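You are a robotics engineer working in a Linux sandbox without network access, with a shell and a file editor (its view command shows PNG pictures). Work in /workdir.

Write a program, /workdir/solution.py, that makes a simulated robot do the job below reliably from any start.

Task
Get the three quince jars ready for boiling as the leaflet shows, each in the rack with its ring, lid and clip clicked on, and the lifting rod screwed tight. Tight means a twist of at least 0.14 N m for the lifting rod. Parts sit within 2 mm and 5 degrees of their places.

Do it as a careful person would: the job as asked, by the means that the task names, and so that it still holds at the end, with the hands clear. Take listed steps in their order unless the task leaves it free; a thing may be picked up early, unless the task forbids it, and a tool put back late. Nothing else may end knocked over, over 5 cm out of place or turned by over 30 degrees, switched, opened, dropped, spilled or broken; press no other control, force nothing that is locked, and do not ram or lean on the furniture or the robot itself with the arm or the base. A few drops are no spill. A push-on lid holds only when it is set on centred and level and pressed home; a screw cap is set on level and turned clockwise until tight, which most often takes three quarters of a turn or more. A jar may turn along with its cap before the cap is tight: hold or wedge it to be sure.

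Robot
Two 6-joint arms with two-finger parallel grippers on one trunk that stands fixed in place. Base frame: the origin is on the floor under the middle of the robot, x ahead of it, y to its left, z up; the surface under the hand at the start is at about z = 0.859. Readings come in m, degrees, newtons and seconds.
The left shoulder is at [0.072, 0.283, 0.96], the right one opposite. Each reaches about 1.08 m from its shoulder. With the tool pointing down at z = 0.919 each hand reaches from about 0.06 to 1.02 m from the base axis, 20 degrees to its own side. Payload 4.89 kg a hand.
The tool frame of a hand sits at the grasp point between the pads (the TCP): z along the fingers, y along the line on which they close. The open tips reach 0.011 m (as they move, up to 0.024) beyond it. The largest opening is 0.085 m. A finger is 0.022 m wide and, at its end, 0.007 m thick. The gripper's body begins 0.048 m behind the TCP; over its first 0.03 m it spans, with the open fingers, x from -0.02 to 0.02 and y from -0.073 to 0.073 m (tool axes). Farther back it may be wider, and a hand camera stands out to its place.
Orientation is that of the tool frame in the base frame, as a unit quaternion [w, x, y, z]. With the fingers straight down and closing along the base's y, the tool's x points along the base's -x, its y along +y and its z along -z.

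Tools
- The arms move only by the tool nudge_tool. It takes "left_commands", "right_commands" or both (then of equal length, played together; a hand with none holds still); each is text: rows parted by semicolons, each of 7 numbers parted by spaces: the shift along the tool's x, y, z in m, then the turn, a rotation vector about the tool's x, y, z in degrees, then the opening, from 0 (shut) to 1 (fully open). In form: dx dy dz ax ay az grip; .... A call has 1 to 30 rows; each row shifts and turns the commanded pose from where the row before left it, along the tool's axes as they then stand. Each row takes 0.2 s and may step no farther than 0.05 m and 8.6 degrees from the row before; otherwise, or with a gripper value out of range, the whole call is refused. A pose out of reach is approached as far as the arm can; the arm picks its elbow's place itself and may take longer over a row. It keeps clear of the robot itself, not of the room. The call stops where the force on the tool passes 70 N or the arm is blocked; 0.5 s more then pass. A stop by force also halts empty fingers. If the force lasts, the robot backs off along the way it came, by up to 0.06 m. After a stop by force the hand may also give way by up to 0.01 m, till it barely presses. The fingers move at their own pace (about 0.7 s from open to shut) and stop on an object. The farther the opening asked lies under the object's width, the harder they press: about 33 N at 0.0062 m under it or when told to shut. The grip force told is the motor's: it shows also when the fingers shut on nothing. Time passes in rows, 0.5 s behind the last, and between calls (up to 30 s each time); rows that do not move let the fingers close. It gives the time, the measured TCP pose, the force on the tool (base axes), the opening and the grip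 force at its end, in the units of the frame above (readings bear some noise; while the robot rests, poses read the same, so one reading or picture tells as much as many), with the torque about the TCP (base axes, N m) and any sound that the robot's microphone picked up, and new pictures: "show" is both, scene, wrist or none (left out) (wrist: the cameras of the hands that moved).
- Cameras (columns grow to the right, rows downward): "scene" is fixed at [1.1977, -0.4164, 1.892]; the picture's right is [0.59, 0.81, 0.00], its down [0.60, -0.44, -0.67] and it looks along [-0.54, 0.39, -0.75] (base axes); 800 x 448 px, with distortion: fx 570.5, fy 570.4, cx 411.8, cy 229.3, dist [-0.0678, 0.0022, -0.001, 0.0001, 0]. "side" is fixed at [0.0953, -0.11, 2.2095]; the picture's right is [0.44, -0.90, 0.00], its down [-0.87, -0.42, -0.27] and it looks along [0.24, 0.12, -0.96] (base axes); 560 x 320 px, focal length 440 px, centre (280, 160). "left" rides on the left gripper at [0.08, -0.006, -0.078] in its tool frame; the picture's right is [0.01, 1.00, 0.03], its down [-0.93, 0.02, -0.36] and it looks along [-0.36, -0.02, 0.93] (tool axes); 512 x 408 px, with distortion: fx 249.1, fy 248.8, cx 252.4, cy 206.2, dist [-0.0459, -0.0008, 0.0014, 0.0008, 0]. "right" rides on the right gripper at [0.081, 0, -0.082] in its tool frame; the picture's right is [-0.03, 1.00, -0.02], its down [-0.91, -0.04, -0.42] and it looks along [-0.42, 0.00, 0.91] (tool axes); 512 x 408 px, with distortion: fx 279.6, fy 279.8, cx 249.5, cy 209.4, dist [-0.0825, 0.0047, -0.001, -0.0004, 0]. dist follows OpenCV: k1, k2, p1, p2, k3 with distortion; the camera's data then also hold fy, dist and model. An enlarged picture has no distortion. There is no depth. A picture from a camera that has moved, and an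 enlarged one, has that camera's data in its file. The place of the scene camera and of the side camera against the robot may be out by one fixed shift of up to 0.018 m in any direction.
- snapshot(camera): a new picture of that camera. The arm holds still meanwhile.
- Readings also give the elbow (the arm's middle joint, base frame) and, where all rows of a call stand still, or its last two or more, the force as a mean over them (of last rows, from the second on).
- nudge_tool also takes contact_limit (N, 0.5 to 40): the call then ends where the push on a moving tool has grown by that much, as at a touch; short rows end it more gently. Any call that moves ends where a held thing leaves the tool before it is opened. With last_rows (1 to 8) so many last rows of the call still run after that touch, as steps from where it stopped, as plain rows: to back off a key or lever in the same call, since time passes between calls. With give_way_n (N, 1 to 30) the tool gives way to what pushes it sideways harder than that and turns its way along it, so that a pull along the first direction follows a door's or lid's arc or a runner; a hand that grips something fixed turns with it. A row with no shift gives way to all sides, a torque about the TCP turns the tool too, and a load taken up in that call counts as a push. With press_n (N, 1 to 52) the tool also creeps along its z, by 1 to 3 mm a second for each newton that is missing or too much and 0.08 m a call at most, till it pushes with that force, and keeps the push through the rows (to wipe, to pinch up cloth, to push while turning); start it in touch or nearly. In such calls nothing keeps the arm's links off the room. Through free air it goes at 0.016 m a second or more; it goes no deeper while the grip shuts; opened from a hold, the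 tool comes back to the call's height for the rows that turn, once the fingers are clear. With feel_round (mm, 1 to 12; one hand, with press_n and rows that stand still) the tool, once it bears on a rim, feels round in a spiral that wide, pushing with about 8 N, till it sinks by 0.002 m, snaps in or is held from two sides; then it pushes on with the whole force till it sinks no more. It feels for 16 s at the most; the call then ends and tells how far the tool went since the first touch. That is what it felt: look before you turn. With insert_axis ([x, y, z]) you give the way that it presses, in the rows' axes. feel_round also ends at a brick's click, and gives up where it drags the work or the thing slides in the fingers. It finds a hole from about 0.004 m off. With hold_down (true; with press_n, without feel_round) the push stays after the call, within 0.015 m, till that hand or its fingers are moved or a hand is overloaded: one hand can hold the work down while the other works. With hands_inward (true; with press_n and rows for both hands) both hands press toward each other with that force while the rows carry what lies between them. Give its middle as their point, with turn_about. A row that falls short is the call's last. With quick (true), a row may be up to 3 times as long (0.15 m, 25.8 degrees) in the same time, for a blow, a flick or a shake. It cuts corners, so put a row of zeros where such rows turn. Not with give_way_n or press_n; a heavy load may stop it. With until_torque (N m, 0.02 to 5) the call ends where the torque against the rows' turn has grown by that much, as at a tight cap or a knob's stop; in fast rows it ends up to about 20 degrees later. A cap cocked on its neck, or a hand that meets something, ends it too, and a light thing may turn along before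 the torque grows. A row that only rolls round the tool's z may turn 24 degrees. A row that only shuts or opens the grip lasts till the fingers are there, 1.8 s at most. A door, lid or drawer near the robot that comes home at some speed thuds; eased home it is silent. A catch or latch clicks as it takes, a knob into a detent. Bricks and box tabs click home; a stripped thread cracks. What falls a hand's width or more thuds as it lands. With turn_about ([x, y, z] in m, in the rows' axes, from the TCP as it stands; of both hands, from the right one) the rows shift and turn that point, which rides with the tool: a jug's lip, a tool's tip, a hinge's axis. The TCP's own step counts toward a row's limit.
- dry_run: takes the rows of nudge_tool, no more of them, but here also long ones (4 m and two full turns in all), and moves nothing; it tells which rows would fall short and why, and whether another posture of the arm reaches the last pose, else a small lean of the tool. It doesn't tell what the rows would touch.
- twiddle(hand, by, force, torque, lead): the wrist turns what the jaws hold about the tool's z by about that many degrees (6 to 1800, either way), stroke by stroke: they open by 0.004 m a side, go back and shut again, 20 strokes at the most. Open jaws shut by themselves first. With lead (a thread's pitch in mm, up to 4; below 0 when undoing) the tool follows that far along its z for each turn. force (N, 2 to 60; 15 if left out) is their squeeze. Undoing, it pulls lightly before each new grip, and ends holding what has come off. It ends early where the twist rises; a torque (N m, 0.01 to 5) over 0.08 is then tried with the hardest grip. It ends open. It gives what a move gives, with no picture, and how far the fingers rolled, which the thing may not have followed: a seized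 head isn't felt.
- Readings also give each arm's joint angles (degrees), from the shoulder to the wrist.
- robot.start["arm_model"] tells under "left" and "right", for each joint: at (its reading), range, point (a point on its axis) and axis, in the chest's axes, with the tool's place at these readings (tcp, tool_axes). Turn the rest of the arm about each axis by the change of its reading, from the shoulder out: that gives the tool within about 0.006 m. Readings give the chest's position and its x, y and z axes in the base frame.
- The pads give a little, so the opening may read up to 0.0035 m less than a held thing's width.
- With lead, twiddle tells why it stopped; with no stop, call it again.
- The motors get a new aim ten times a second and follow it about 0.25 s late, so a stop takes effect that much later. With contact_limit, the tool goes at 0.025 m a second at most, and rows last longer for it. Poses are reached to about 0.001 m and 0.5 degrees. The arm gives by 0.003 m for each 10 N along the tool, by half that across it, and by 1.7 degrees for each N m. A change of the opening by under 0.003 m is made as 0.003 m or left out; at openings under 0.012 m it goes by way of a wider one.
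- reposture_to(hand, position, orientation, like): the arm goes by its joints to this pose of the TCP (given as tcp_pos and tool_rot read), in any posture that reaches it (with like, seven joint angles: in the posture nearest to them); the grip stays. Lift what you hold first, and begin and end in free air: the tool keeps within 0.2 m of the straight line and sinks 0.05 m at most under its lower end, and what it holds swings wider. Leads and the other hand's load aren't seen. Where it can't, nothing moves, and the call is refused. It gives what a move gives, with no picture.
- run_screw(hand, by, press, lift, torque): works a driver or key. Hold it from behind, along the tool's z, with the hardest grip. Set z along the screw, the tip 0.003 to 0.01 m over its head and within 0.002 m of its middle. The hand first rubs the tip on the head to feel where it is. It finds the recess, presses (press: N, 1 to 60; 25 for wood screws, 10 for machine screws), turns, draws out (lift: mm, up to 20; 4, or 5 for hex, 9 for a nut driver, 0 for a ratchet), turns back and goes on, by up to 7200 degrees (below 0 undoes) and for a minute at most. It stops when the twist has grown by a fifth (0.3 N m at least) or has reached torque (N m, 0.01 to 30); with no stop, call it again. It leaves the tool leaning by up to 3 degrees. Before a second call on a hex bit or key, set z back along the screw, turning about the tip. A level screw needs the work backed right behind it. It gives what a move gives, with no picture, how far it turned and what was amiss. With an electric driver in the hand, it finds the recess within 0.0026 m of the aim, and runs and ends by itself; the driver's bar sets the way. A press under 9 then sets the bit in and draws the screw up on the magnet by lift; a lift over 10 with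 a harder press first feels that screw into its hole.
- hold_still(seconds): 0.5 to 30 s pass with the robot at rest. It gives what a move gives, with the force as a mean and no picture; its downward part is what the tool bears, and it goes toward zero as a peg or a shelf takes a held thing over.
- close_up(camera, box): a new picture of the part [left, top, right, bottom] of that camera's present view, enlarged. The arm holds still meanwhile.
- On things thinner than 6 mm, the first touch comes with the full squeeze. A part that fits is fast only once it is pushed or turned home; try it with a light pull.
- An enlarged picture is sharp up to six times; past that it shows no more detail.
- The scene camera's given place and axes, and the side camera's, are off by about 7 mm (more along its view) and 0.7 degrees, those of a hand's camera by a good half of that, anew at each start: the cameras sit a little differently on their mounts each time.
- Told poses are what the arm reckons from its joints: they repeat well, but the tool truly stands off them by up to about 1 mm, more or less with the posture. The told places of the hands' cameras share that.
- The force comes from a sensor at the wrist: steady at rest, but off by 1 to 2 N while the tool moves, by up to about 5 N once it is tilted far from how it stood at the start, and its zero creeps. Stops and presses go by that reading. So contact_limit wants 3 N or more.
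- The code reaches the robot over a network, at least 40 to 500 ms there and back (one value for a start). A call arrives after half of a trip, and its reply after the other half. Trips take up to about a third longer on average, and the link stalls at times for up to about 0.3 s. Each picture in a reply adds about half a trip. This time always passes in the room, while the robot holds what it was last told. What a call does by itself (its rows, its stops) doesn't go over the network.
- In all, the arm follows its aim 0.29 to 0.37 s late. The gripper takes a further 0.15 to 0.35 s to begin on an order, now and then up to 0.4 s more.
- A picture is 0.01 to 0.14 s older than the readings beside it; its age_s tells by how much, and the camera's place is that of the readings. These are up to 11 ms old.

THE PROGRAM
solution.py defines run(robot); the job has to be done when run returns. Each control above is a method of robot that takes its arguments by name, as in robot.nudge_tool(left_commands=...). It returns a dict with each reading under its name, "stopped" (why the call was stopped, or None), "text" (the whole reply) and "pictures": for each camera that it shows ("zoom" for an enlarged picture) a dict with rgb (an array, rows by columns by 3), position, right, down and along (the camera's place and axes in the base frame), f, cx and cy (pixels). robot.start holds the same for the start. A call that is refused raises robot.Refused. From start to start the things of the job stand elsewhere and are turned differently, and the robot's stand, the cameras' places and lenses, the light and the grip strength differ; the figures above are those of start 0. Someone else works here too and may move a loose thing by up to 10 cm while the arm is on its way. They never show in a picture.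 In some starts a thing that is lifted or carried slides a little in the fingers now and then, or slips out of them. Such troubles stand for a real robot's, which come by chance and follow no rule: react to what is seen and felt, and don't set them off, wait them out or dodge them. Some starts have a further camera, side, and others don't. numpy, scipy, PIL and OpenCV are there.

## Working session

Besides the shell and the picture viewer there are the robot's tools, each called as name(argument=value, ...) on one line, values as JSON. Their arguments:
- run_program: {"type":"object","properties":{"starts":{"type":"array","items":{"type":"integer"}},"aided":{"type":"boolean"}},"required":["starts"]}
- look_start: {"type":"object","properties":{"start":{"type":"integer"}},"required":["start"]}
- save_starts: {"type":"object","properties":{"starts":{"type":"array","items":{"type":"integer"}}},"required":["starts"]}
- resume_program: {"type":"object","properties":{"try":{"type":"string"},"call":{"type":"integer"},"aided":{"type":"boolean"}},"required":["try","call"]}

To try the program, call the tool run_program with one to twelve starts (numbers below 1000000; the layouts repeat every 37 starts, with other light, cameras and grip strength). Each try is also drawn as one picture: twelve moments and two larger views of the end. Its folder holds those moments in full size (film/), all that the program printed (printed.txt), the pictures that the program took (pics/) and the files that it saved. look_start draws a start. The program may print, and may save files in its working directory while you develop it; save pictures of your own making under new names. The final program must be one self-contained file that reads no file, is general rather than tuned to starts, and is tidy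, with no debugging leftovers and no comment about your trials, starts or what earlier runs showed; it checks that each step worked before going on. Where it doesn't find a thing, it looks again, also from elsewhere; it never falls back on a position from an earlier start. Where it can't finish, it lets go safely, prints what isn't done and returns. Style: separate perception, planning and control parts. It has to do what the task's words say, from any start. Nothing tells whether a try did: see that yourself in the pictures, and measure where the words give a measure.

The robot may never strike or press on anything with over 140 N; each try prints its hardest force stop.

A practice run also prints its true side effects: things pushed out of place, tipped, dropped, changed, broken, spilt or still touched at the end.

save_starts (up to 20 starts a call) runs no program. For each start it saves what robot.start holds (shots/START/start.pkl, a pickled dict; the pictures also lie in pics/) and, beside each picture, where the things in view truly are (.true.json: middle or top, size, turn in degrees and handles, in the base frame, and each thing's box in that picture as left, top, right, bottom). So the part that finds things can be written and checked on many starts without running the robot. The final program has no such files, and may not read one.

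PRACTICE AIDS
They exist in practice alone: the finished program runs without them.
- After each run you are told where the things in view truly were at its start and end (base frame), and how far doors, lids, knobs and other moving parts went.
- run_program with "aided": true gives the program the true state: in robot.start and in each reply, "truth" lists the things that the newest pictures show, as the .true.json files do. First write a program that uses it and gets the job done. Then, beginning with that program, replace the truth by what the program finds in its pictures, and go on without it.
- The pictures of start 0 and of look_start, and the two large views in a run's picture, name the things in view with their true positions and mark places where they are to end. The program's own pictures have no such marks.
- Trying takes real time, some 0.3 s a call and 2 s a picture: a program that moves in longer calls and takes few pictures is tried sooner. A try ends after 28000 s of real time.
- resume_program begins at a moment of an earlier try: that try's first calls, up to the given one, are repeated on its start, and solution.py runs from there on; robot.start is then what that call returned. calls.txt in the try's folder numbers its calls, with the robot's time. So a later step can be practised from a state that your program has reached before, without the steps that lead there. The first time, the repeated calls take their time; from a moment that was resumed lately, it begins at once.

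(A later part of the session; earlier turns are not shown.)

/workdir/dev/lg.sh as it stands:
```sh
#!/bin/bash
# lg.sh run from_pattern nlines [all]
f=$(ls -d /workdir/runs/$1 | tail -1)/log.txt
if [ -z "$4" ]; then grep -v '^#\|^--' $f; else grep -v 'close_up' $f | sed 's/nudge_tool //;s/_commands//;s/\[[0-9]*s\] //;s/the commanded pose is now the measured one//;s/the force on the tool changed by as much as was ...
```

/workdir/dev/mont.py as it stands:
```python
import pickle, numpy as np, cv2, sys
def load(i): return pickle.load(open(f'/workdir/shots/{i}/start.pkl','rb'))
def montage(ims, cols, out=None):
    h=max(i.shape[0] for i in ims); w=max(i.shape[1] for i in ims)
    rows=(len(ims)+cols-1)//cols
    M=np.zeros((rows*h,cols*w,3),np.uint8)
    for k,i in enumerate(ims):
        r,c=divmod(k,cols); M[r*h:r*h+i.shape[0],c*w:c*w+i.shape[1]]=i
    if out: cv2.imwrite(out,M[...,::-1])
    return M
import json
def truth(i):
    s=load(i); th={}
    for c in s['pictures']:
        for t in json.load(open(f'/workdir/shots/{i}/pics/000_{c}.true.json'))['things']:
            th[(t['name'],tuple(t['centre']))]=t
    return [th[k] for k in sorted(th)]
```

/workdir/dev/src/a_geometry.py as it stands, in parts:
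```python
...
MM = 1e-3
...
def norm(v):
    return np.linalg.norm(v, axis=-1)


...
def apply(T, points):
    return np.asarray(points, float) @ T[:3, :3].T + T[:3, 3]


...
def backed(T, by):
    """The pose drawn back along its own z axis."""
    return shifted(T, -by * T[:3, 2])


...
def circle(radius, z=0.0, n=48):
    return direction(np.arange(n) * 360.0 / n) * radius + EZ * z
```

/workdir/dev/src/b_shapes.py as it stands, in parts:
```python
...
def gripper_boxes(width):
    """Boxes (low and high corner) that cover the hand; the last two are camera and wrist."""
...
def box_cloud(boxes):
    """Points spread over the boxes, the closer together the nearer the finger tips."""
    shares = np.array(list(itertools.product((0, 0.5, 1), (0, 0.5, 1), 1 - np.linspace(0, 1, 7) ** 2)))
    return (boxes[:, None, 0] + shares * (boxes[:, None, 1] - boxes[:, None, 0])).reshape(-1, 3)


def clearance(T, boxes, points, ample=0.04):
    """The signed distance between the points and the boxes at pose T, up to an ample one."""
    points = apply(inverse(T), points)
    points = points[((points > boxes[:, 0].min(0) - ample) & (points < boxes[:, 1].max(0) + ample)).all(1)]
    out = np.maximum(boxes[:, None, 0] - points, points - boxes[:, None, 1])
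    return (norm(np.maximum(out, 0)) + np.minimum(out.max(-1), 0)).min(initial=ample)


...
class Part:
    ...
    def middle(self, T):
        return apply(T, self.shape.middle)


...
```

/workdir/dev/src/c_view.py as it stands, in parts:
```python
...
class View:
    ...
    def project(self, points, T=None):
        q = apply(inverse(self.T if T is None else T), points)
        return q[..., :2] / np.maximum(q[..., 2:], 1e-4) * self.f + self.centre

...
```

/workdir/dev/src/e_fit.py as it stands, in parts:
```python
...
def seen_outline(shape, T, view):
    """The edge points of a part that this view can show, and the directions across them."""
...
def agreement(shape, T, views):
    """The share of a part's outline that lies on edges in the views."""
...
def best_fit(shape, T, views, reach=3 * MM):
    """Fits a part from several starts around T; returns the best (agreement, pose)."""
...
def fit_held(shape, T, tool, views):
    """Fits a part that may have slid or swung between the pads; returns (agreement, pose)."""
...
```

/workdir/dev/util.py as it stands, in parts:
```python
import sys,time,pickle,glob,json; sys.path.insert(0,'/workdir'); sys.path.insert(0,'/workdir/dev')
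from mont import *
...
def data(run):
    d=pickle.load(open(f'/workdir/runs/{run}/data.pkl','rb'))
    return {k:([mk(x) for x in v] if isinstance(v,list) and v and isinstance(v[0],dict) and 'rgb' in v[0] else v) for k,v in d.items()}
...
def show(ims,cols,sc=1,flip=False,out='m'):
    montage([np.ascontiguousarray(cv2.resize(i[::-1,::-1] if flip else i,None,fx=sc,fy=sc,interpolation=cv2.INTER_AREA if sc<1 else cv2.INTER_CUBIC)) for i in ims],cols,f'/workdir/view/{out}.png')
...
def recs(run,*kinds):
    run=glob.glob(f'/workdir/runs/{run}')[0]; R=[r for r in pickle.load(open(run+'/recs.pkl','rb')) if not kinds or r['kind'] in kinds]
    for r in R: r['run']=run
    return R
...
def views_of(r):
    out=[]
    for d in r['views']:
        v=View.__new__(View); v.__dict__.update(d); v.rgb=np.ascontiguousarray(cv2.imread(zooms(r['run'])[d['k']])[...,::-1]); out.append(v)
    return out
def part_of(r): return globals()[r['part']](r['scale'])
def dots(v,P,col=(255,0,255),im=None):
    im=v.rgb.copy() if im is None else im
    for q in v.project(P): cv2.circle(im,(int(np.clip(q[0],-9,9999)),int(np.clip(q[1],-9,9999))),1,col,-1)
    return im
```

```bash
cd /workdir && W=150 dev/lg.sh 020_start1 'SEATED jar' 45 | grep -v 'confirm\|inspect\|grip cost\|seen jar' | awk '/== ring/{p=1} p||/SEATED/' | head -24
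```

```text
== SEATED jar True free 0.70 [0.5,-0.0,-0.3] 0deg col 1.00 | place tilt 0 yaw -31 ERR [-0.9,-0.1,-0.6] true tilt 0 yaw -67
== SEATED jar True free 0.72 [0.4,-0.5,-0.3] 0deg col 1.00 | place tilt 0 yaw 139 ERR [-1.1,-0.2,-0.5] true tilt 0 yaw 58
== SEATED jar True free 0.69 [-0.3,-0.2,-0.3] 0deg col 1.00 | place tilt 0 yaw 159 ERR [-0.3,0.1,-0.6] true tilt 0 yaw -135
== ring 1 call 293 cpu 41
== seen ring score 0.86 [0.77,0.8,0.81,0.82,0.72] col 1.00 tilt 1 yaw 85 ERR [0.4,-0.5,0.1] true tilt 0 yaw 175
== held score 0.82 [0.06,0.83] d [-1.6,2.8,-1.3] [-0.1,1.1,-0.5] tilt 1 yaw 115 ERR [0.1,3.2,1.2] true tilt 1 yaw -155
== held score 0.84 [0.06,0.84] d [-0.6,2.9,-2.1] [-0.6,0.1,0.3] tilt 1 yaw 114 ERR [-0.9,5.8,4.1] true tilt 1 yaw -156
== held score 0.84 [0.06,0.84] d [-0.0,-0.0,-0.2] [-0.1,0.0,0.1] tilt 0 yaw 114 ERR [-1.0,5.9,4.1] true tilt 0 yaw -156
== lowered,high by 12.4
!! SETBACK the ring does not go down on its seat
== ring 1 call 336 cpu 57
== held score 0.82 [0.0,0.82] d [0.3,-1.1,-0.4] [-0.5,-3.8,8.4] tilt 4 yaw 106 ERR [-1.4,5.3,2.7] true tilt 4 yaw -155
== held score 0.84 [0.04,0.85] d [-0.7,0.3,-0.8] [0.2,-0.0,-8.3] tilt 0 yaw 123 ERR [-1.4,5.6,3.3] true tilt 0 yaw -147
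== held score 0.84 [0.04,0.84] d [0.5,0.3,-0.3] [-0.0,-0.0,-0.2] tilt 0 yaw 115 ERR [-0.9,6.1,3.5] true tilt 0 yaw -155
== lowered,high by 12.3
!! SETBACK the ring does not go down on its seat
== ring 1 call 360 cpu 66
!! SETBACK the ring needs a new grip
== ring 1 call 365 cpu 66
== seen ring score 0.83 [0.73,0.8,0.77,0.84,0.66] col 1.00 tilt 1 yaw 85 ERR [0.2,0.4,0.2] true tilt 0 yaw 175
== held score 0.81 [0.21,0.8] d [-0.7,0.6,0.9] [-0.3,0.9,-2.2] tilt 1 yaw 116 ERR [-0.0,-0.1,-1.1] true tilt 1 yaw -154
== held score 0.84 [0.06,0.84] d [-1.0,5.2,-3.9] [-0.9,0.0,0.7] tilt 1 yaw 113 ERR [-1.1,5.6,3.4] true tilt 1 yaw -156
== held score 0.84 [0.06,0.84] d [0.3,0.2,-0.5] [-0.1,-0.1,-0.0] tilt 0 yaw 114 ERR [-1.2,5.9,4.2] true tilt 0 yaw -156
```

```bash
cd /workdir && grep '== grip' runs/020_start1/log.txt | tail -3; cat > dev/v.py <<'E'
import sys; sys.path.insert(0,'/workdir/dev')
from util import *
# v.py run kinds from to [scale] [cols]: views with fitted outline
run,kinds,a,b=sys.argv[1],sys.argv[2].split(','),int(sys.argv[3]),int(sys.argv[4]); ims=[]
for r in recs(run,*kinds):
    if a<=r['n']<=b:
        for v in views_of(r):
            im=v.rgb.copy()
            if 'part' in r:
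                for q in v.project(seen_outline(part_of(r).shape,r['T'],v)[0]): cv2.circle(im,(int(round(q[0])),int(round(q[1]))),1,(255,0,255),-1)
            im=np.ascontiguousarray(im[::-1,::-1]); cv2.putText(im,f"{r['kind']} {v.n}",(4,22),0,.7,(255,255,0),2); ims.append(im)
show(ims,int(sys.argv[6]) if len(sys.argv)>6 else 4,float(sys.argv[5]) if len(sys.argv)>5 else .6); print(len(ims))
E
python3 dev/v.py 020_start1 held,spot 300 322 .7
```

```text
== grip cost 3.0 placing True w 10 open 15 lean 0 roll 5 room 2.6
== grip cost 3.0 placing True w 10 open 15 lean 0 roll 6 room 3.6
== grip cost 3.0 placing True w 10 open 15 lean 0 roll 7 room 5.5
4
```

View /workdir/view/m.png

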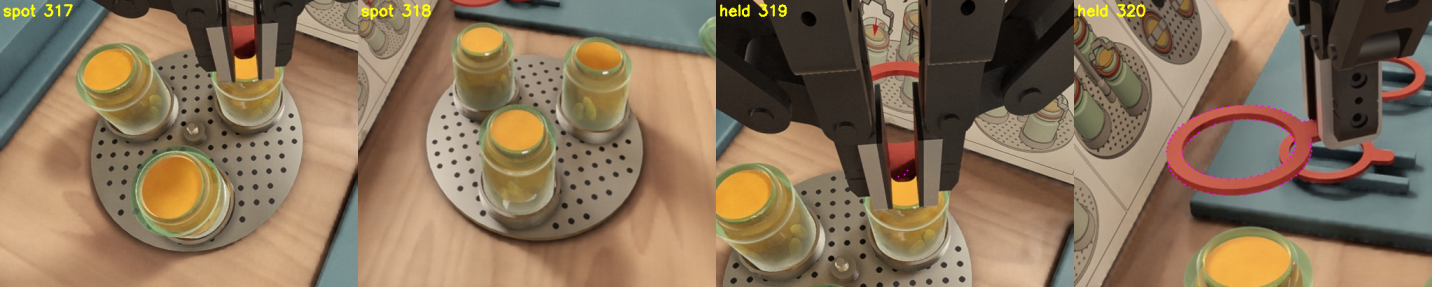

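```bash
cd /workdir && grep -v '^#\|^--' runs/020_start27/log.txt | sed -n '/== clip/,$p' | grep -v 'confirm\|nothing there' | sed 's/, /,/g;s/ \[0\.[0-9]*,0\.[0-9]*,0\.[0-9]*,0\.[0-9]*[^]]*\]//;s/true //' | cut -c1-150 | sed -n '17,62p'
```

```text
== held score 0.75 [0.67,0.71] d [-0.1,0.1,0.5] [0.1,-0.1,-0.2] at [0.634,0.177,0.982] tilt 1 yaw 97 ERR [0.1,-0.1,-0.8] tilt 1 yaw 97
== lowered,high by 1.9
== clip 1 call 837 cpu 176
== inspect left clip [0.4592,0.4153,0.8846]
== seen clip score 0.68 col 1.00 at [0.459,0.415,0.886] tilt 90 yaw -151 ERR [-0.9,0.5,0.7] tilt 90 yaw -152
== grip cost 1.0 placing False w 62 open 78 lean 0 roll -80 room 10.4
== handover [0.5781,0.3693,1.0297] [0.0,-0.708,-0.7062] True
== held score 0.82 d [0.9,0.5,0.0] [-0.5,0.5,-0.9] at [0.578,0.357,1.022] tilt 44 yaw 1 ERR [-1.2,-0.6,0.7] tilt 44 yaw 0
== held score 0.79 [0.69,0.75] d [-1.5,-0.2,0.5] [-0.3,-0.3,-0.0] at [0.546,0.215,1.012] tilt 1 yaw 97 ERR [0.5,0.2,-0.2] tilt 1 yaw 97
== held score 0.77 [0.69,0.72] d [-0.2,-0.2,2.7] [0.2,0.3,0.0] at [0.546,0.214,0.98] tilt 0 yaw 97 ERR [0.5,0.6,0.8] tilt 0 yaw 97
== held score 0.77 [0.69,0.73] d [0.2,-0.1,-0.2] [-0.1,0.1,-0.1] at [0.546,0.214,0.983] tilt 0 yaw 97 ERR [0.7,0.6,0.5] tilt 0 yaw 97
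== lowered,high by 2.0
== clip 2 call 899 cpu 193
== inspect right clip [0.7506,-0.0313,0.8953]
== seen clip score 0.38 col 1.00 at [0.784,-0.035,0.913] tilt 156 yaw 101 ERR [-70.4,-247.9,22.7] tilt 180 yaw 160
== seen clip score 0.28 col 1.00 at [0.793,-0.03,0.971] tilt 10 yaw 32 ERR [159.0,-206.4,22.9] tilt 0 yaw 96
== seen clip score 0.33 col 1.00 at [0.812,0.009,0.94] tilt 142 yaw -96 ERR [-42.5,-203.6,49.7] tilt 180 yaw 160
== seen clip score 0.35 col 1.00 at [0.803,-0.101,0.908] tilt 97 yaw -123 ERR [-50.6,-314.1,18.1] tilt 180 yaw 160
== seen clip score 0.26 col 1.00 at [0.789,0.008,0.942] tilt 91 yaw 114 ERR [-65.4,-205.2,52.0] tilt 180 yaw 160
== seen clip score 0.35 col 1.00 at [0.798,-0.096,0.937] tilt 171 yaw 88 ERR [-55.6,-309.4,46.7] tilt 180 yaw 160
== inspect left clip [0.7653,0.0971,0.8881]
== seen clip score 0.45 col 1.00 at [0.763,0.093,0.891] tilt 150 yaw -83 ERR [-91.0,-119.6,1.4] tilt 180 yaw 160
== seen clip score 0.43 col 1.00 at [0.761,0.173,0.89] tilt 151 yaw 88 ERR [-93.3,-40.4,-0.0] tilt 180 yaw 160
== seen clip score 0.26 col 1.00 at [0.776,0.107,0.914] tilt 76 yaw 93 ERR [-77.7,-106.2,24.1] tilt 180 yaw 160
== seen clip score 0.37 col 1.00 at [0.751,0.022,0.894] tilt 151 yaw -87 ERR [116.7,-153.7,-53.6] tilt 0 yaw 96
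== seen clip score 0.25 col 1.00 at [0.719,0.041,0.885] tilt 154 yaw -177 ERR [84.9,-135.3,-63.0] tilt 0 yaw 96
== seen clip score 0.30 col 1.00 at [0.781,0.17,0.92] tilt 59 yaw 64 ERR [-72.7,-42.9,29.8] tilt 180 yaw 160
== seen clip score 0.28 col 1.00 at [0.796,0.016,0.924] tilt 3 yaw 112 ERR [-57.7,-196.7,34.4] tilt 180 yaw 160
== seen clip score 0.29 col 1.00 at [0.808,0.178,0.916] tilt 86 yaw -160 ERR [-46.5,-34.7,25.6] tilt 180 yaw 160
== inspect left clip [0.7571,0.2035,0.8897]
== seen clip score 0.41 col 1.00 at [0.76,0.206,0.889] tilt 121 yaw -72 ERR [-94.4,-7.2,-0.8] tilt 180 yaw 160
== seen clip score 0.47 col 1.00 at [0.761,0.168,0.881] tilt 161 yaw 92 ERR [-93.4,-45.1,-9.0] tilt 180 yaw 160
!! SETBACK there is no room to grip the clip
== clip 2 call 983 cpu 214
== inspect left clip [0.7606,0.1679,0.881]
== seen clip score 0.42 col 1.00 at [0.763,0.164,0.889] tilt 159 yaw -88 ERR [-90.6,-49.1,-0.8] tilt 180 yaw 160
== seen clip score 0.38 col 1.00 at [0.762,0.209,0.888] tilt 164 yaw 94 ERR [-92.4,-4.2,-2.4] tilt 180 yaw 160
== seen clip score 0.41 col 1.00 at [0.764,0.083,0.894] tilt 171 yaw 96 ERR [-89.8,-129.9,4.2] tilt 180 yaw 160
== seen clip score 0.34 col 1.00 at [0.797,0.193,0.937] tilt 16 yaw 98 ERR [-57.3,-19.5,46.8] tilt 180 yaw 160
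== seen clip score 0.24 col 1.00 at [0.825,0.147,0.968] tilt 3 yaw 95 ERR [-29.1,-65.7,77.9] tilt 180 yaw 160
== inspect left clip [0.4447,0.3579,0.8831]
== seen clip score 0.36 col 1.00 at [0.444,0.348,0.88] tilt 167 yaw 94 ERR [-102.0,134.3,-67.8] tilt 0 yaw 97
== seen clip score 0.30 col 1.00 at [0.448,0.322,0.885] tilt 148 yaw -71 ERR [-97.5,107.5,-63.2] tilt 0 yaw 97
== seen clip score 0.25 col 1.00 at [0.524,0.37,0.991] tilt 35 yaw 3 ERR [-22.4,156.4,42.8] tilt 0 yaw 97
== seen clip score 0.30 col 1.00 at [0.529,0.276,0.975] tilt 167 yaw 136 ERR [-16.9,62.0,27.3] tilt 0 yaw 97
== seen clip score 0.16 col 1.00 at [0.515,0.35,0.982] tilt 50 yaw -105 ERR [-30.9,136.1,33.7] tilt 0 yaw 97
```

```bash
cd /workdir && grep -v '^#\|^--' runs/020_start27/log.txt | sed -n '/== clip/,$p' | sed 's/, /,/g;s/true //' | cut -c1-170 | sed -n '1,9p'; grep -n 'slipped' -B5 runs/020_start27/log.txt | tail -6 | cut -c1-230; ls runs/020_start27/film | head -20
```

```text
== clip 0 call 753 cpu 152
== inspect left clip [0.7545,0.2986,0.8797]
== seen clip score 0.74 [0.65,0.67,0.66,0.74,0.77] col 1.00 at [0.755,0.299,0.88] tilt 70 yaw -117 ERR [-0.5,0.6,0.2] tilt 70 yaw -117
== grip cost 1.5 placing False w 62 open 78 lean 0 roll -28 room 20.2
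== confirm [0.0,0.1,0.0]
!! SETBACK the clip slipped out of the fingers
== clip 0 call 774 cpu 159
== inspect left clip [0.7543,0.2985,1.006]
== seen clip score 0.46 [0.6,0.26,0.6,0.45,0.25] col 1.00 at [0.757,0.204,0.89] tilt 164 yaw -88 ERR [-96.9,-9.5,-0.3] tilt 180 yaw 160
970-#770 [1163s] t=1220.2 nudge_tool {'left_commands': 1} p=[0.7572, 0.2979, 0.9056] F=[0.2, -0.1, 0.6] M=[0.02, 0.02, 0.0] w=0.078 ff=0.1
971-#771 [1163s] t=1221.1 nudge_tool {'left_commands': 1} p=[0.7564, 0.298, 0.9055] F=[0.2, 0.4, 0.6] M=[-0.05, 0.02, 0.0] w=0.078 ff=0.0
972-#772 [1164s] t=1223.1 nudge_tool {'left_commands': 6, 'contact_limit': 4} p=[0.7565, 0.2979, 0.8933] F=[0.9, 0.1, 0.7] M=[-0.01, 0.13, -0.01] w=0.078 ff=0.0
973-#773 [1167s] t=1225.3 nudge_tool {'left_commands': 1} p=[0.7565, 0.2978, 0.8935] F=[0.4, 0.1, 0.9] M=[0.0, 0.06, -0.01] w=0.062 ff=36.2
974-#774 [1169s] t=1227.8 nudge_tool {'left_commands': 8} p=[0.7563, 0.2976, 1.0193] F=[-0.3, 0.1, 0.6] M=[0.0, -0.05, -0.01] w=0.0504 ff=0.0 STOP: stopped in row 8 (left hand): the held thing left the tool; the commanded pose is 
975:!! SETBACK the clip slipped out of the fingers
00_0s.png
01_76s.png
02_162s.png
03_329s.png
04_644s.png
05_894s.png
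06_1231s.png
07_1693s.png
08_2319s.png
09_2710s.png
10_3168s.png
11_3685s.png
```

```bash
cd /workdir && python3 - <<'E'
import sys; sys.path.insert(0,'/workdir/dev')
from util import *
ims=[]
for f in ('05_894s','06_1231s'):
    i=cv2.imread(f'runs/020_start27/film/{f}.png')[...,::-1]; print(i.shape); ims.append(cv2.resize(i[120:330,360:640],(512,408)))
r=[r for r in recs('020_start27','inspect') if r['n']>774][0]
for v in views_of(r)[1:5]: ims.append(np.ascontiguousarray(dots(v,np.array([[.854,.213,.89]])+circle(.03,n=30))[::-1,::-1]))
show(ims,3,.8)
E
```

```text
(400, 640, 3)
(400, 640, 3)
```

View /workdir/view/m.png

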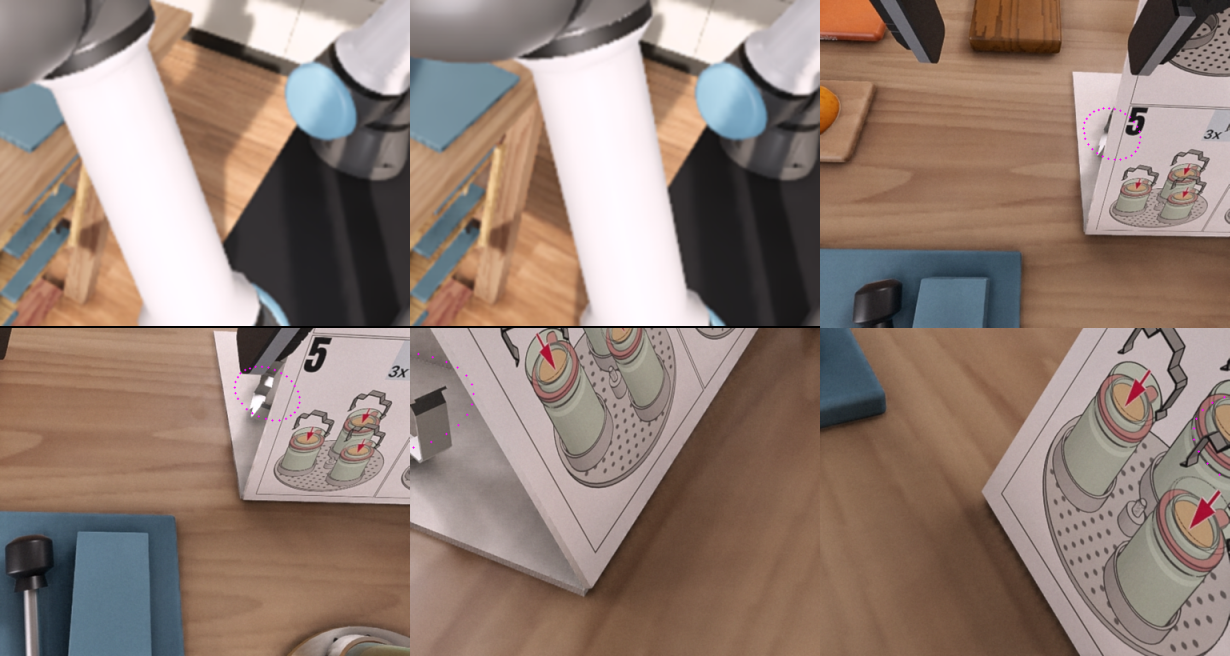

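```bash
cd /workdir && cat > dev/stats.py <<'E'
import sys; sys.path.insert(0,'/workdir/dev')
from util import *
import collections,re
S=collections.defaultdict(list)
for run in sorted(sum((glob.glob('/workdir/runs/'+g) for g in sys.argv[1:]),[])):
    run=run.split('/')[-1]
    for r in recs(run,'inspect','held','seated'):
        if not r.get('true') or 'score' not in r: continue
        p=part_of(r) if r['part']+str(r['scale']) not in S.get('c',{}) else None
        key=r['part']+str(r['scale']); S.setdefault('c',{}); S['c'][key]=p=p or S['c'][key]
        e=norm(p.middle(r['T'])-r['true']['centre'])/MM
        S[r['kind'],r['part'],e<2.5].append((round(float(r['score']),2),run[:3]+'_'+run[9:],r['n'],round(float(e),1)))
S.pop('c')
for k in sorted(S):
    v=sorted(S[k]); print(k[0],k[1],bool(k[2]),len(v),'median',v[len(v)//2][0],str(v[:2] if k[2] else v[-3:]).replace("'",'').replace(', ',' '))
E
python3 dev/stats.py '017*' '018*' '020*'; for f in runs/0{17,18,20}_*/log.txt; do grep -B1 'SETBACK.*slipped' $f | grep '^#' | sed "s/.*commands.: //;s/F=.*w=/w=/" | cut -c1-110; done
```

```text
held clip False 7 median 0.69 [(0.72 020_6 723 2.5) (0.8 020_3 718 2.9) (0.8 020_3 905 2.6)]
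held clip True 107 median 0.78 [(0.65 020_15 608 1.3) (0.67 020_15 580 1.6)]
held jar True 95 median 0.78 [(0.69 020_6 194 1.6) (0.69 020_6 235 1.3)]
held lid False 2 median 0.73 [(0.72 020_3 607 2.5) (0.73 020_3 614 2.5)]
held lid True 95 median 0.68 [(0.6 018_15 510 0.8) (0.61 020_15 497 1.4)]
held ring False 14 median 0.84 [(0.84 020_1 476 6.1) (0.85 020_1 420 6.6) (0.85 020_1 459 6.4)]
held ring True 106 median 0.79 [(0.73 020_15 415 0.6) (0.74 018_15 406 0.7)]
held rod False 1 median 0.61 [(0.61 020_3 965 3.5)]
held rod True 32 median 0.68 [(0.56 020_6 827 1.6) (0.57 017_29 1008 0.4)]
inspect clip False 132 median 0.31 [(0.45 020_27 1943 147.5) (0.46 020_27 784 97.4) (0.47 020_27 983 104.1)]
inspect clip True 52 median 0.73 [(0.67 017_0 800 1.2) (0.68 020_27 849 1.3)]
inspect jar False 1 median 0.67 [(0.67 020_8 180 84.7)]
inspect jar True 48 median 0.84 [(0.62 018_25 265 0.4) (0.62 020_25 265 0.9)]
inspect lid False 16 median 0.29 [(0.61 017_29 726 94.9) (0.62 017_0 666 94.2) (0.64 020_27 704 94.5)]
inspect lid True 53 median 0.69 [(0.59 017_29 734 2.3) (0.59 018_15 497 1.7)]
inspect ring True 59 median 0.82 [(0.74 018_26 427 1.3) (0.76 018_26 348 1.0)]
inspect rod True 11 median 0.61 [(0.52 017_0 933 1.2) (0.56 017_29 989 0.5)]
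7} p=[0.693, -0.2356, 1.0075] w=0.0 ff=22.5 STOP: stopped in row 7 (right hand): the held thing left the tool;
8} p=[0.5967, 0.2519, 1.0569] w=0.0422 ff=0.4 STOP: stopped in row 8 (left hand): the held thing left the tool
8} p=[0.4854, -0.0586, 1.0154] w=0.0364 ff=1.2 STOP: stopped in row 8 (right hand): the held thing left the to
8} p=[0.7563, 0.2976, 1.0193] w=0.0504 ff=0.0 STOP: stopped in row 8 (left hand): the held thing left the tool
8} p=[0.5665, -0.1465, 1.0148] w=0.0329 ff=1.8 STOP: stopped in row 8 (right hand): the held thing left the to
8} p=[0.5898, 0.3823, 1.0032] w=0.0 ff=32.4 STOP: stopped in row 8 (left hand): the held thing left the tool; 
```

```bash
cd /workdir && f(){ grep -v '^#\|^--' runs/$1/log.txt | grep -B$3 -A$4 -m$5 "$2" | sed 's/, /,/g;s/true //;s/ at \[[^]]*\]//' | cut -c1-160; echo; }; f 020_start3 'did not come' 6 6 1; f 020_start15 'not go down' 4 3 1; f 020_start6 'keep still' 6 0 1; f 020_start8 'be reached' 3 5 1
```

```text
== grip cost 1.0 placing False w 62 open 78 lean 0 roll 90 room 9.6
== confirm [0.3,0.8,0.0]
== handover [0.6305,0.3448,1.0307] [0.0,-0.7085,-0.7057] True
== held score 0.69 [0.56,0.6,0.75,0.68] d [-1.5,-1.1,11.6] [0.5,27.7,-0.9] tilt 73 yaw 0 ERR [-0.8,-2.8,0.1] tilt 73 yaw 1
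== handover [0.6305,0.3448,1.0529] [0.0,-0.857,-0.5154] True
== held score 0.60 [0.6,0.54,0.57,0.49] d [-3.4,-0.8,3.2] [0.1,0.8,0.8] tilt 60 yaw -1 ERR [-1.0,-7.0,2.5] tilt 59 yaw 0
!! SETBACK the clip did not come between the fingers as planned
== clip 0 call 668 cpu 156
== handover [0.6305,0.3448,1.0537] [0.0,-0.8606,-0.5093] True
== held score 0.60 [0.54,0.62,0.56,0.49] d [-0.3,-0.4,1.0] [-1.3,0.7,-1.6] tilt 60 yaw 2 ERR [-1.3,-7.4,2.6] tilt 60 yaw 0
!! SETBACK the clip did not come between the fingers as planned
== clip 0 call 685 cpu 160
!! SETBACK the clip needs a new grip

== confirm [-0.6,-0.5,0.0]
== held score 0.67 [0.52,0.66] d [-0.8,-0.2,-0.0] [-0.2,0.2,-0.4] tilt 1 yaw 85 ERR [0.6,0.3,-1.4] tilt 0 yaw 84
== held score 0.70 [0.56,0.68] d [0.5,-0.0,0.0] [0.9,-0.3,0.7] tilt 1 yaw 84 ERR [0.8,-0.1,-0.7] tilt 0 yaw 84
== lowered,high by 85.6
!! SETBACK the clip does not go down over the lid
== clip 0 call 594 cpu 130
== held score 0.69 [0.57,0.66] d [-0.5,0.1,-0.2] [-1.2,0.3,-0.8] tilt 1 yaw 85 ERR [0.3,0.6,-0.5] tilt 0 yaw 84
== held score 0.65 [0.56,0.6] d [0.8,0.2,0.4] [0.3,-0.1,0.2] tilt 1 yaw 85 ERR [0.4,0.6,-1.0] tilt 1 yaw 84

== confirm [0.2,0.4,0.0]
== held score 0.84 [0.8,0.79] d [0.1,0.6,0.5] [1.1,0.6,1.9] tilt 1 yaw -83 ERR [-1.4,0.3,-0.8] tilt 2 yaw 8
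== held score 0.82 [0.85,0.68] d [0.4,-0.3,-1.0] [-3.9,0.2,-1.9] tilt 4 yaw -80 ERR [-1.3,0.2,-0.2] tilt 1 yaw 10
== held score 0.83 [0.76,0.79] d [-0.7,0.5,0.9] [3.7,-0.1,1.3] tilt 4 yaw -83 ERR [-0.7,0.5,-1.0] tilt 3 yaw 8
== held score 0.81 [0.85,0.68] d [0.5,-0.4,-1.0] [-3.7,0.1,-1.3] tilt 4 yaw -81 ERR [-1.2,-0.5,-0.5] tilt 1 yaw 9
== held score 0.83 [0.77,0.8] d [-0.1,0.2,0.9] [3.7,-0.2,1.9] tilt 3 yaw -83 ERR [-1.3,0.2,-1.3] tilt 2 yaw 8
!! SETBACK the ring does not keep still in the fingers

== seen rod score 0.57 [0.35,0.39,0.54,0.72,0.64] col 1.00 tilt 84 yaw 57 ERR [-0.7,-0.8,-0.5] tilt 84 yaw -59
== grip cost 1.3 placing False w 10 open 26 lean 6 roll 58 room 5.3
== confirm [0.5,-0.3,0.0]
!! SETBACK the rod could not be reached
== rod 3 call 779 cpu 184
== inspect left rod [0.4959,0.2999,0.8725]
== seen rod score 0.58 [0.37,0.37,0.59,0.72,0.65] col 1.00 tilt 84 yaw 61 ERR [-0.5,-0.8,-0.3] tilt 84 yaw -59
== grip cost 2.1 placing False w 10 open 26 lean 6 roll 62 room 6.2
== confirm [0.1,-0.2,0.0]
```

```bash
cd /workdir && grep -B7 'high by 85' runs/020_start15/log.txt | grep -v close_up | sed 's/nudge_tool //;s/, /,/g' | cut -c1-420; grep -B3 -A1 'no free way' runs/020_start15/log.txt | sed 's/nudge_tool //;s/, /,/g'| cut -c1-140;  python3 dev/v.py 020_start3 held 640 665 .7
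```

```text
== held score 0.70 [0.56,0.68] d [0.5,-0.0,0.0] [0.9,-0.3,0.7] at [0.605,0.073,1.03] tilt 1 yaw 84 ERR [0.8,-0.1,-0.7] true tilt 0 yaw 84
#588 [1010s] t=1048.7 {'left_commands': 2} p=[0.6039,0.064,1.0668] F=[1.2,-1.2,-0.4] M=[0.19,0.11,0.08] w=0.0112 ff=41.6 | left hand out of reach,approached as far as the arm can: row 1 (row 1: the arm would meet the other arm; short by 0.026 m and 0.0 degrees)
#589 [1011s] t=1049.8 {'left_commands': 1} p=[0.6039,0.064,1.0668] F=[1.5,-1.3,-0.4] M=[0.18,0.16,0.09] w=0.0112 ff=41.9 | left hand out of reach,approached as far as the arm can: row 1 (row 1: the arm would meet the other arm; short by 0.032 m and 1.0 degrees)
#590 [1012s] t=1050.9 {'left_commands': 1} p=[0.6039,0.064,1.0668] F=[1.3,-1.2,-0.2] M=[0.17,0.13,0.09] w=0.0112 ff=42.3 | left hand out of reach,approached as far as the arm can: row 1 (row 1: the arm would meet the other arm; short by 0.032 m and 1.0 degrees)
#591 [1013s] t=1052.0 {'left_commands': 1} p=[0.6039,0.064,1.0668] F=[1.3,-1.2,-0.2] M=[0.17,0.14,0.09] w=0.0112 ff=41.8 | left hand out of reach,approached as far as the arm can: row 1 (row 1: the arm would meet the other arm; short by 0.032 m and 1.0 degrees)
#592 [1018s] t=1058.9 {'left_commands': 30,'contact_limit': 4} p=[0.6039,0.064,1.0668] F=[1.3,-1.4,0.0] M=[0.17,0.14,0.1] w=0.0112 ff=41.7
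#593 [1023s] t=1065.6 {'left_commands': 29,'contact_limit': 4} p=[0.6039,0.064,1.0668] F=[1.6,-1.4,-0.2] M=[0.19,0.18,0.11] w=0.0112 ff=42.0
== lowered,high by 85.6
#650 [1112s] t=1159.8 {'left_commands': 30} p=[0.525,0.1697,1.2081] F=[-0.4,0.6,-1.1] M=[-0.08,-0.07,0.05] w=0.0852 ff=0.1
#651 [1114s] t=1162.1 {'left_commands': 7} p=[0.5197,0.1749,1.0069] F=[-0.8,0.9,-0.4] M=[-0.11,-0.11,0.06] w=0.0852 ff=0.1
#652 [1114s] t=None close_up {'camera': 'left','box': [200,152,319,247]}
!! SETBACK the left hand has no free way
== clip 1 call 652 cpu 142
8
```

View /workdir/view/m.png

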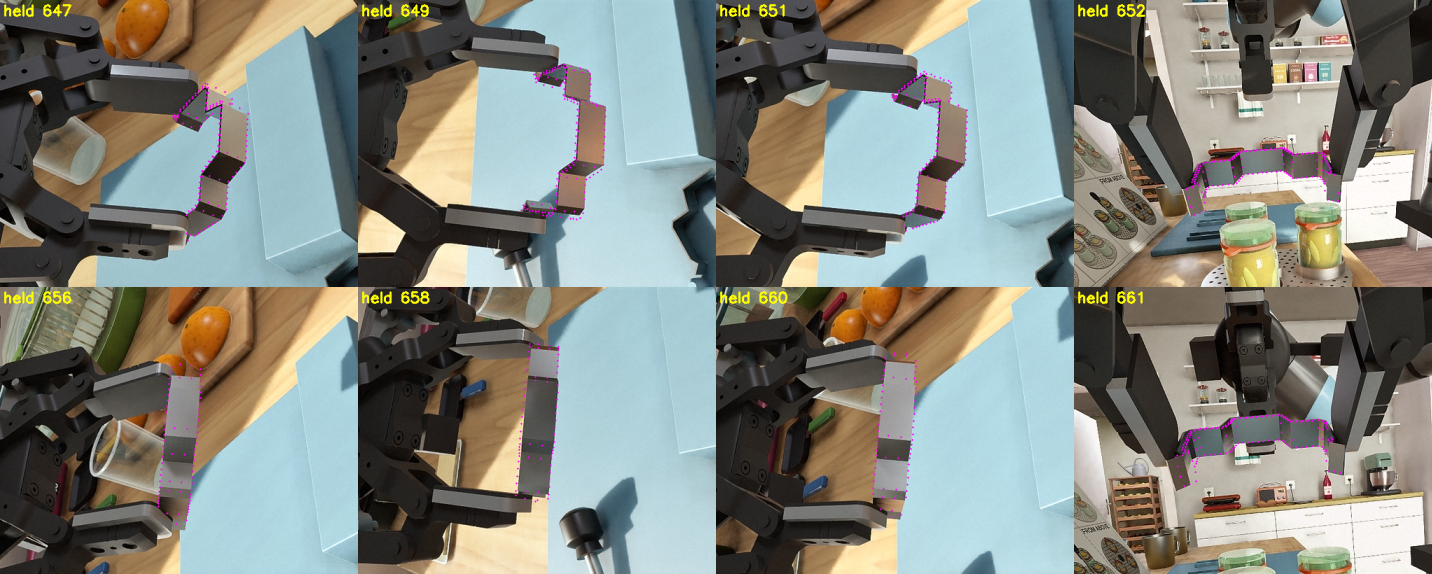

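```bash
cd /workdir && grep -H 'out of reach' runs/0{17,18,20}_*/log.txt | sed 's/runs.//;s/.log.txt:/ /;s/\[[0-9]*s\].*p=/p=/;s/F=.*as the arm can://' | awk '{k=$1; c[k]++; if(c[k]<=3) print}' | cut -c1-190; python3 - <<'E'
import sys; sys.path.insert(0,'/workdir/dev')
from util import *
r=[r for r in recs('020_start15','held') if r['n']==587][0]; (A,_),(B,_)=r['views'][0]['blockers'][:2]
print(backed(A,.242)[:3,3],backed(B,.242)[:3,3],norm(backed(A,.242)[:3,3]-backed(B,.242)[:3,3]),clearance(A,gripper_boxes(.01),apply(B,box_cloud(gripper_boxes(.085))),.2))
D=[]
import collections
E=collections.defaultdict(list)
for run in sorted(glob.glob('runs/020*')+glob.glob('runs/018*33')):
    for r in recs(run[5:],'held'):
        (A,_),(B,_)=r['views'][0]['blockers'][:2]
        if len(r['views'])==2: D.append(norm(backed(A,.242)[:3,3]-backed(B,.242)[:3,3])); continue
        V=views_of(r); p=part_of(r)
        s1,T1=best_fit(p.shape,r['T'],V[:-1]); s2,T2=fit_held(p.shape,r['T0'],r['tool'],V[:-1])
        e=[norm(p.middle(T)-r['true']['centre'])/MM for T in (r['T'],T1,T2)]
        E[p.name].append(e+[agreement(p.shape,r['T'],V[:-1]),s1,s2])
        if max(e)>2.2: print(run[5:],r['n'],p.name,np.round(E[p.name][-1],2),np.round((p.middle(T2)-r['true']['centre'])/MM,1))
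for k in E: print(k,len(E[k]),np.mean(E[k],0))
print(np.sort(D)[:12],np.median(D))
E
```

```text
020_start15 #576 p=[0.4399, -0.001, 1.1973]  row 12 (row 12: the arm would meet the other arm; short by 0.032 m and 2.0 degrees)
020_start15 #582 p=[0.604, 0.064, 1.0667]  row 1 (row 1: the arm would meet the other arm; short by 0.041 m and 0.0 degrees)
020_start15 #583 p=[0.44, 0.0003, 1.1971]  row 2 (row 2: the arm would meet the other arm; short by 0.032 m and 2.0 degrees)
020_start27 #1810 p=[0.1646, 0.2583, 1.0889]  row 9 (row 9: the arm can't take that pose from this posture; short by 0.005 m and 6.0 degrees)
020_start27 #1815 p=[0.127, 0.2434, 1.1116]  row 30 (row 30: the arm can't take that pose from this posture; short by 0.004 m and 2.0 degrees)
020_start27 #1816 p=[0.1275, 0.2431, 1.1115]  row 1 (row 1: the arm can't take that pose from this posture; short by 0.005 m and 5.0 degrees)
[ 0.594 -0.047  1.281] [ 0.337 -0.037  1.413] 0.2888431965363467 0.05931210939560172
020_start15 777 clip [2.44 1.1  1.1  0.81 0.83 0.83] [-0.7  0.8  0.2]
020_start26 894 rod [1.18 1.54 3.05 0.75 0.74 0.75] [-1.9  2.4 -0.1]
020_start3 652 clip [2.93 2.78 2.78 0.68 0.88 0.88] [ 0.6 -0.4 -2.7]
020_start3 661 clip [7.44 2.73 2.73 0.65 0.84 0.84] [ 1.2  0.6 -2.4]
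020_start3 677 clip [7.95 2.54 2.56 0.64 0.85 0.85] [ 1.   0.3 -2.4]
020_start3 718 clip [2.92 3.14 3.14 0.85 0.86 0.86] [ 0.9 -0.4 -3. ]
020_start3 811 clip [4.28 2.52 2.52 0.73 0.83 0.83] [ 0.5 -0.8 -2.3]
020_start3 890 clip [2.36 2.89 2.89 0.82 0.85 0.85] [ 0.3 -0.1 -2.9]
020_start3 949 rod [2.17 2.58 2.57 0.7  0.7  0.71] [ 0.2  0.4 -2.5]
020_start3 965 rod [3.48 1.23 1.23 0.56 0.61 0.61] [-0.4 -0.6  1. ]
020_start6 708 clip [1.01 2.55 2.54 0.65 0.83 0.83] [-0.6  1.4 -2. ]
020_start6 764 clip [0.76 2.3  2.3  0.72 0.85 0.85] [-0.7  1.  -2. ]
020_start6 827 rod [1.58 4.85 4.92 0.54 0.61 0.61] [-2.2  2.2 -3.8]
020_start6 836 rod [2.   5.03 5.05 0.56 0.58 0.58] [-1.9  2.8 -3.7]
020_start8 610 clip [2.21 1.98 1.98 0.75 0.85 0.85] [-0.3  2.  -0. ]
020_start8 805 rod [1.12 4.26 4.43 0.61 0.63 0.62] [-2.5  3.2 -1.7]
clip 24 [2.002 1.755 1.755 0.769 0.846 0.846]
rod 10 [1.576 2.478 2.655 0.619 0.637 0.637]
jar 2 [0.568 0.724 0.719 0.834 0.836 0.835]
[0.285 0.285 0.286 0.286 0.286 0.288 0.289 0.289 0.289 0.29  0.29  0.292] 0.3092792777058156
```

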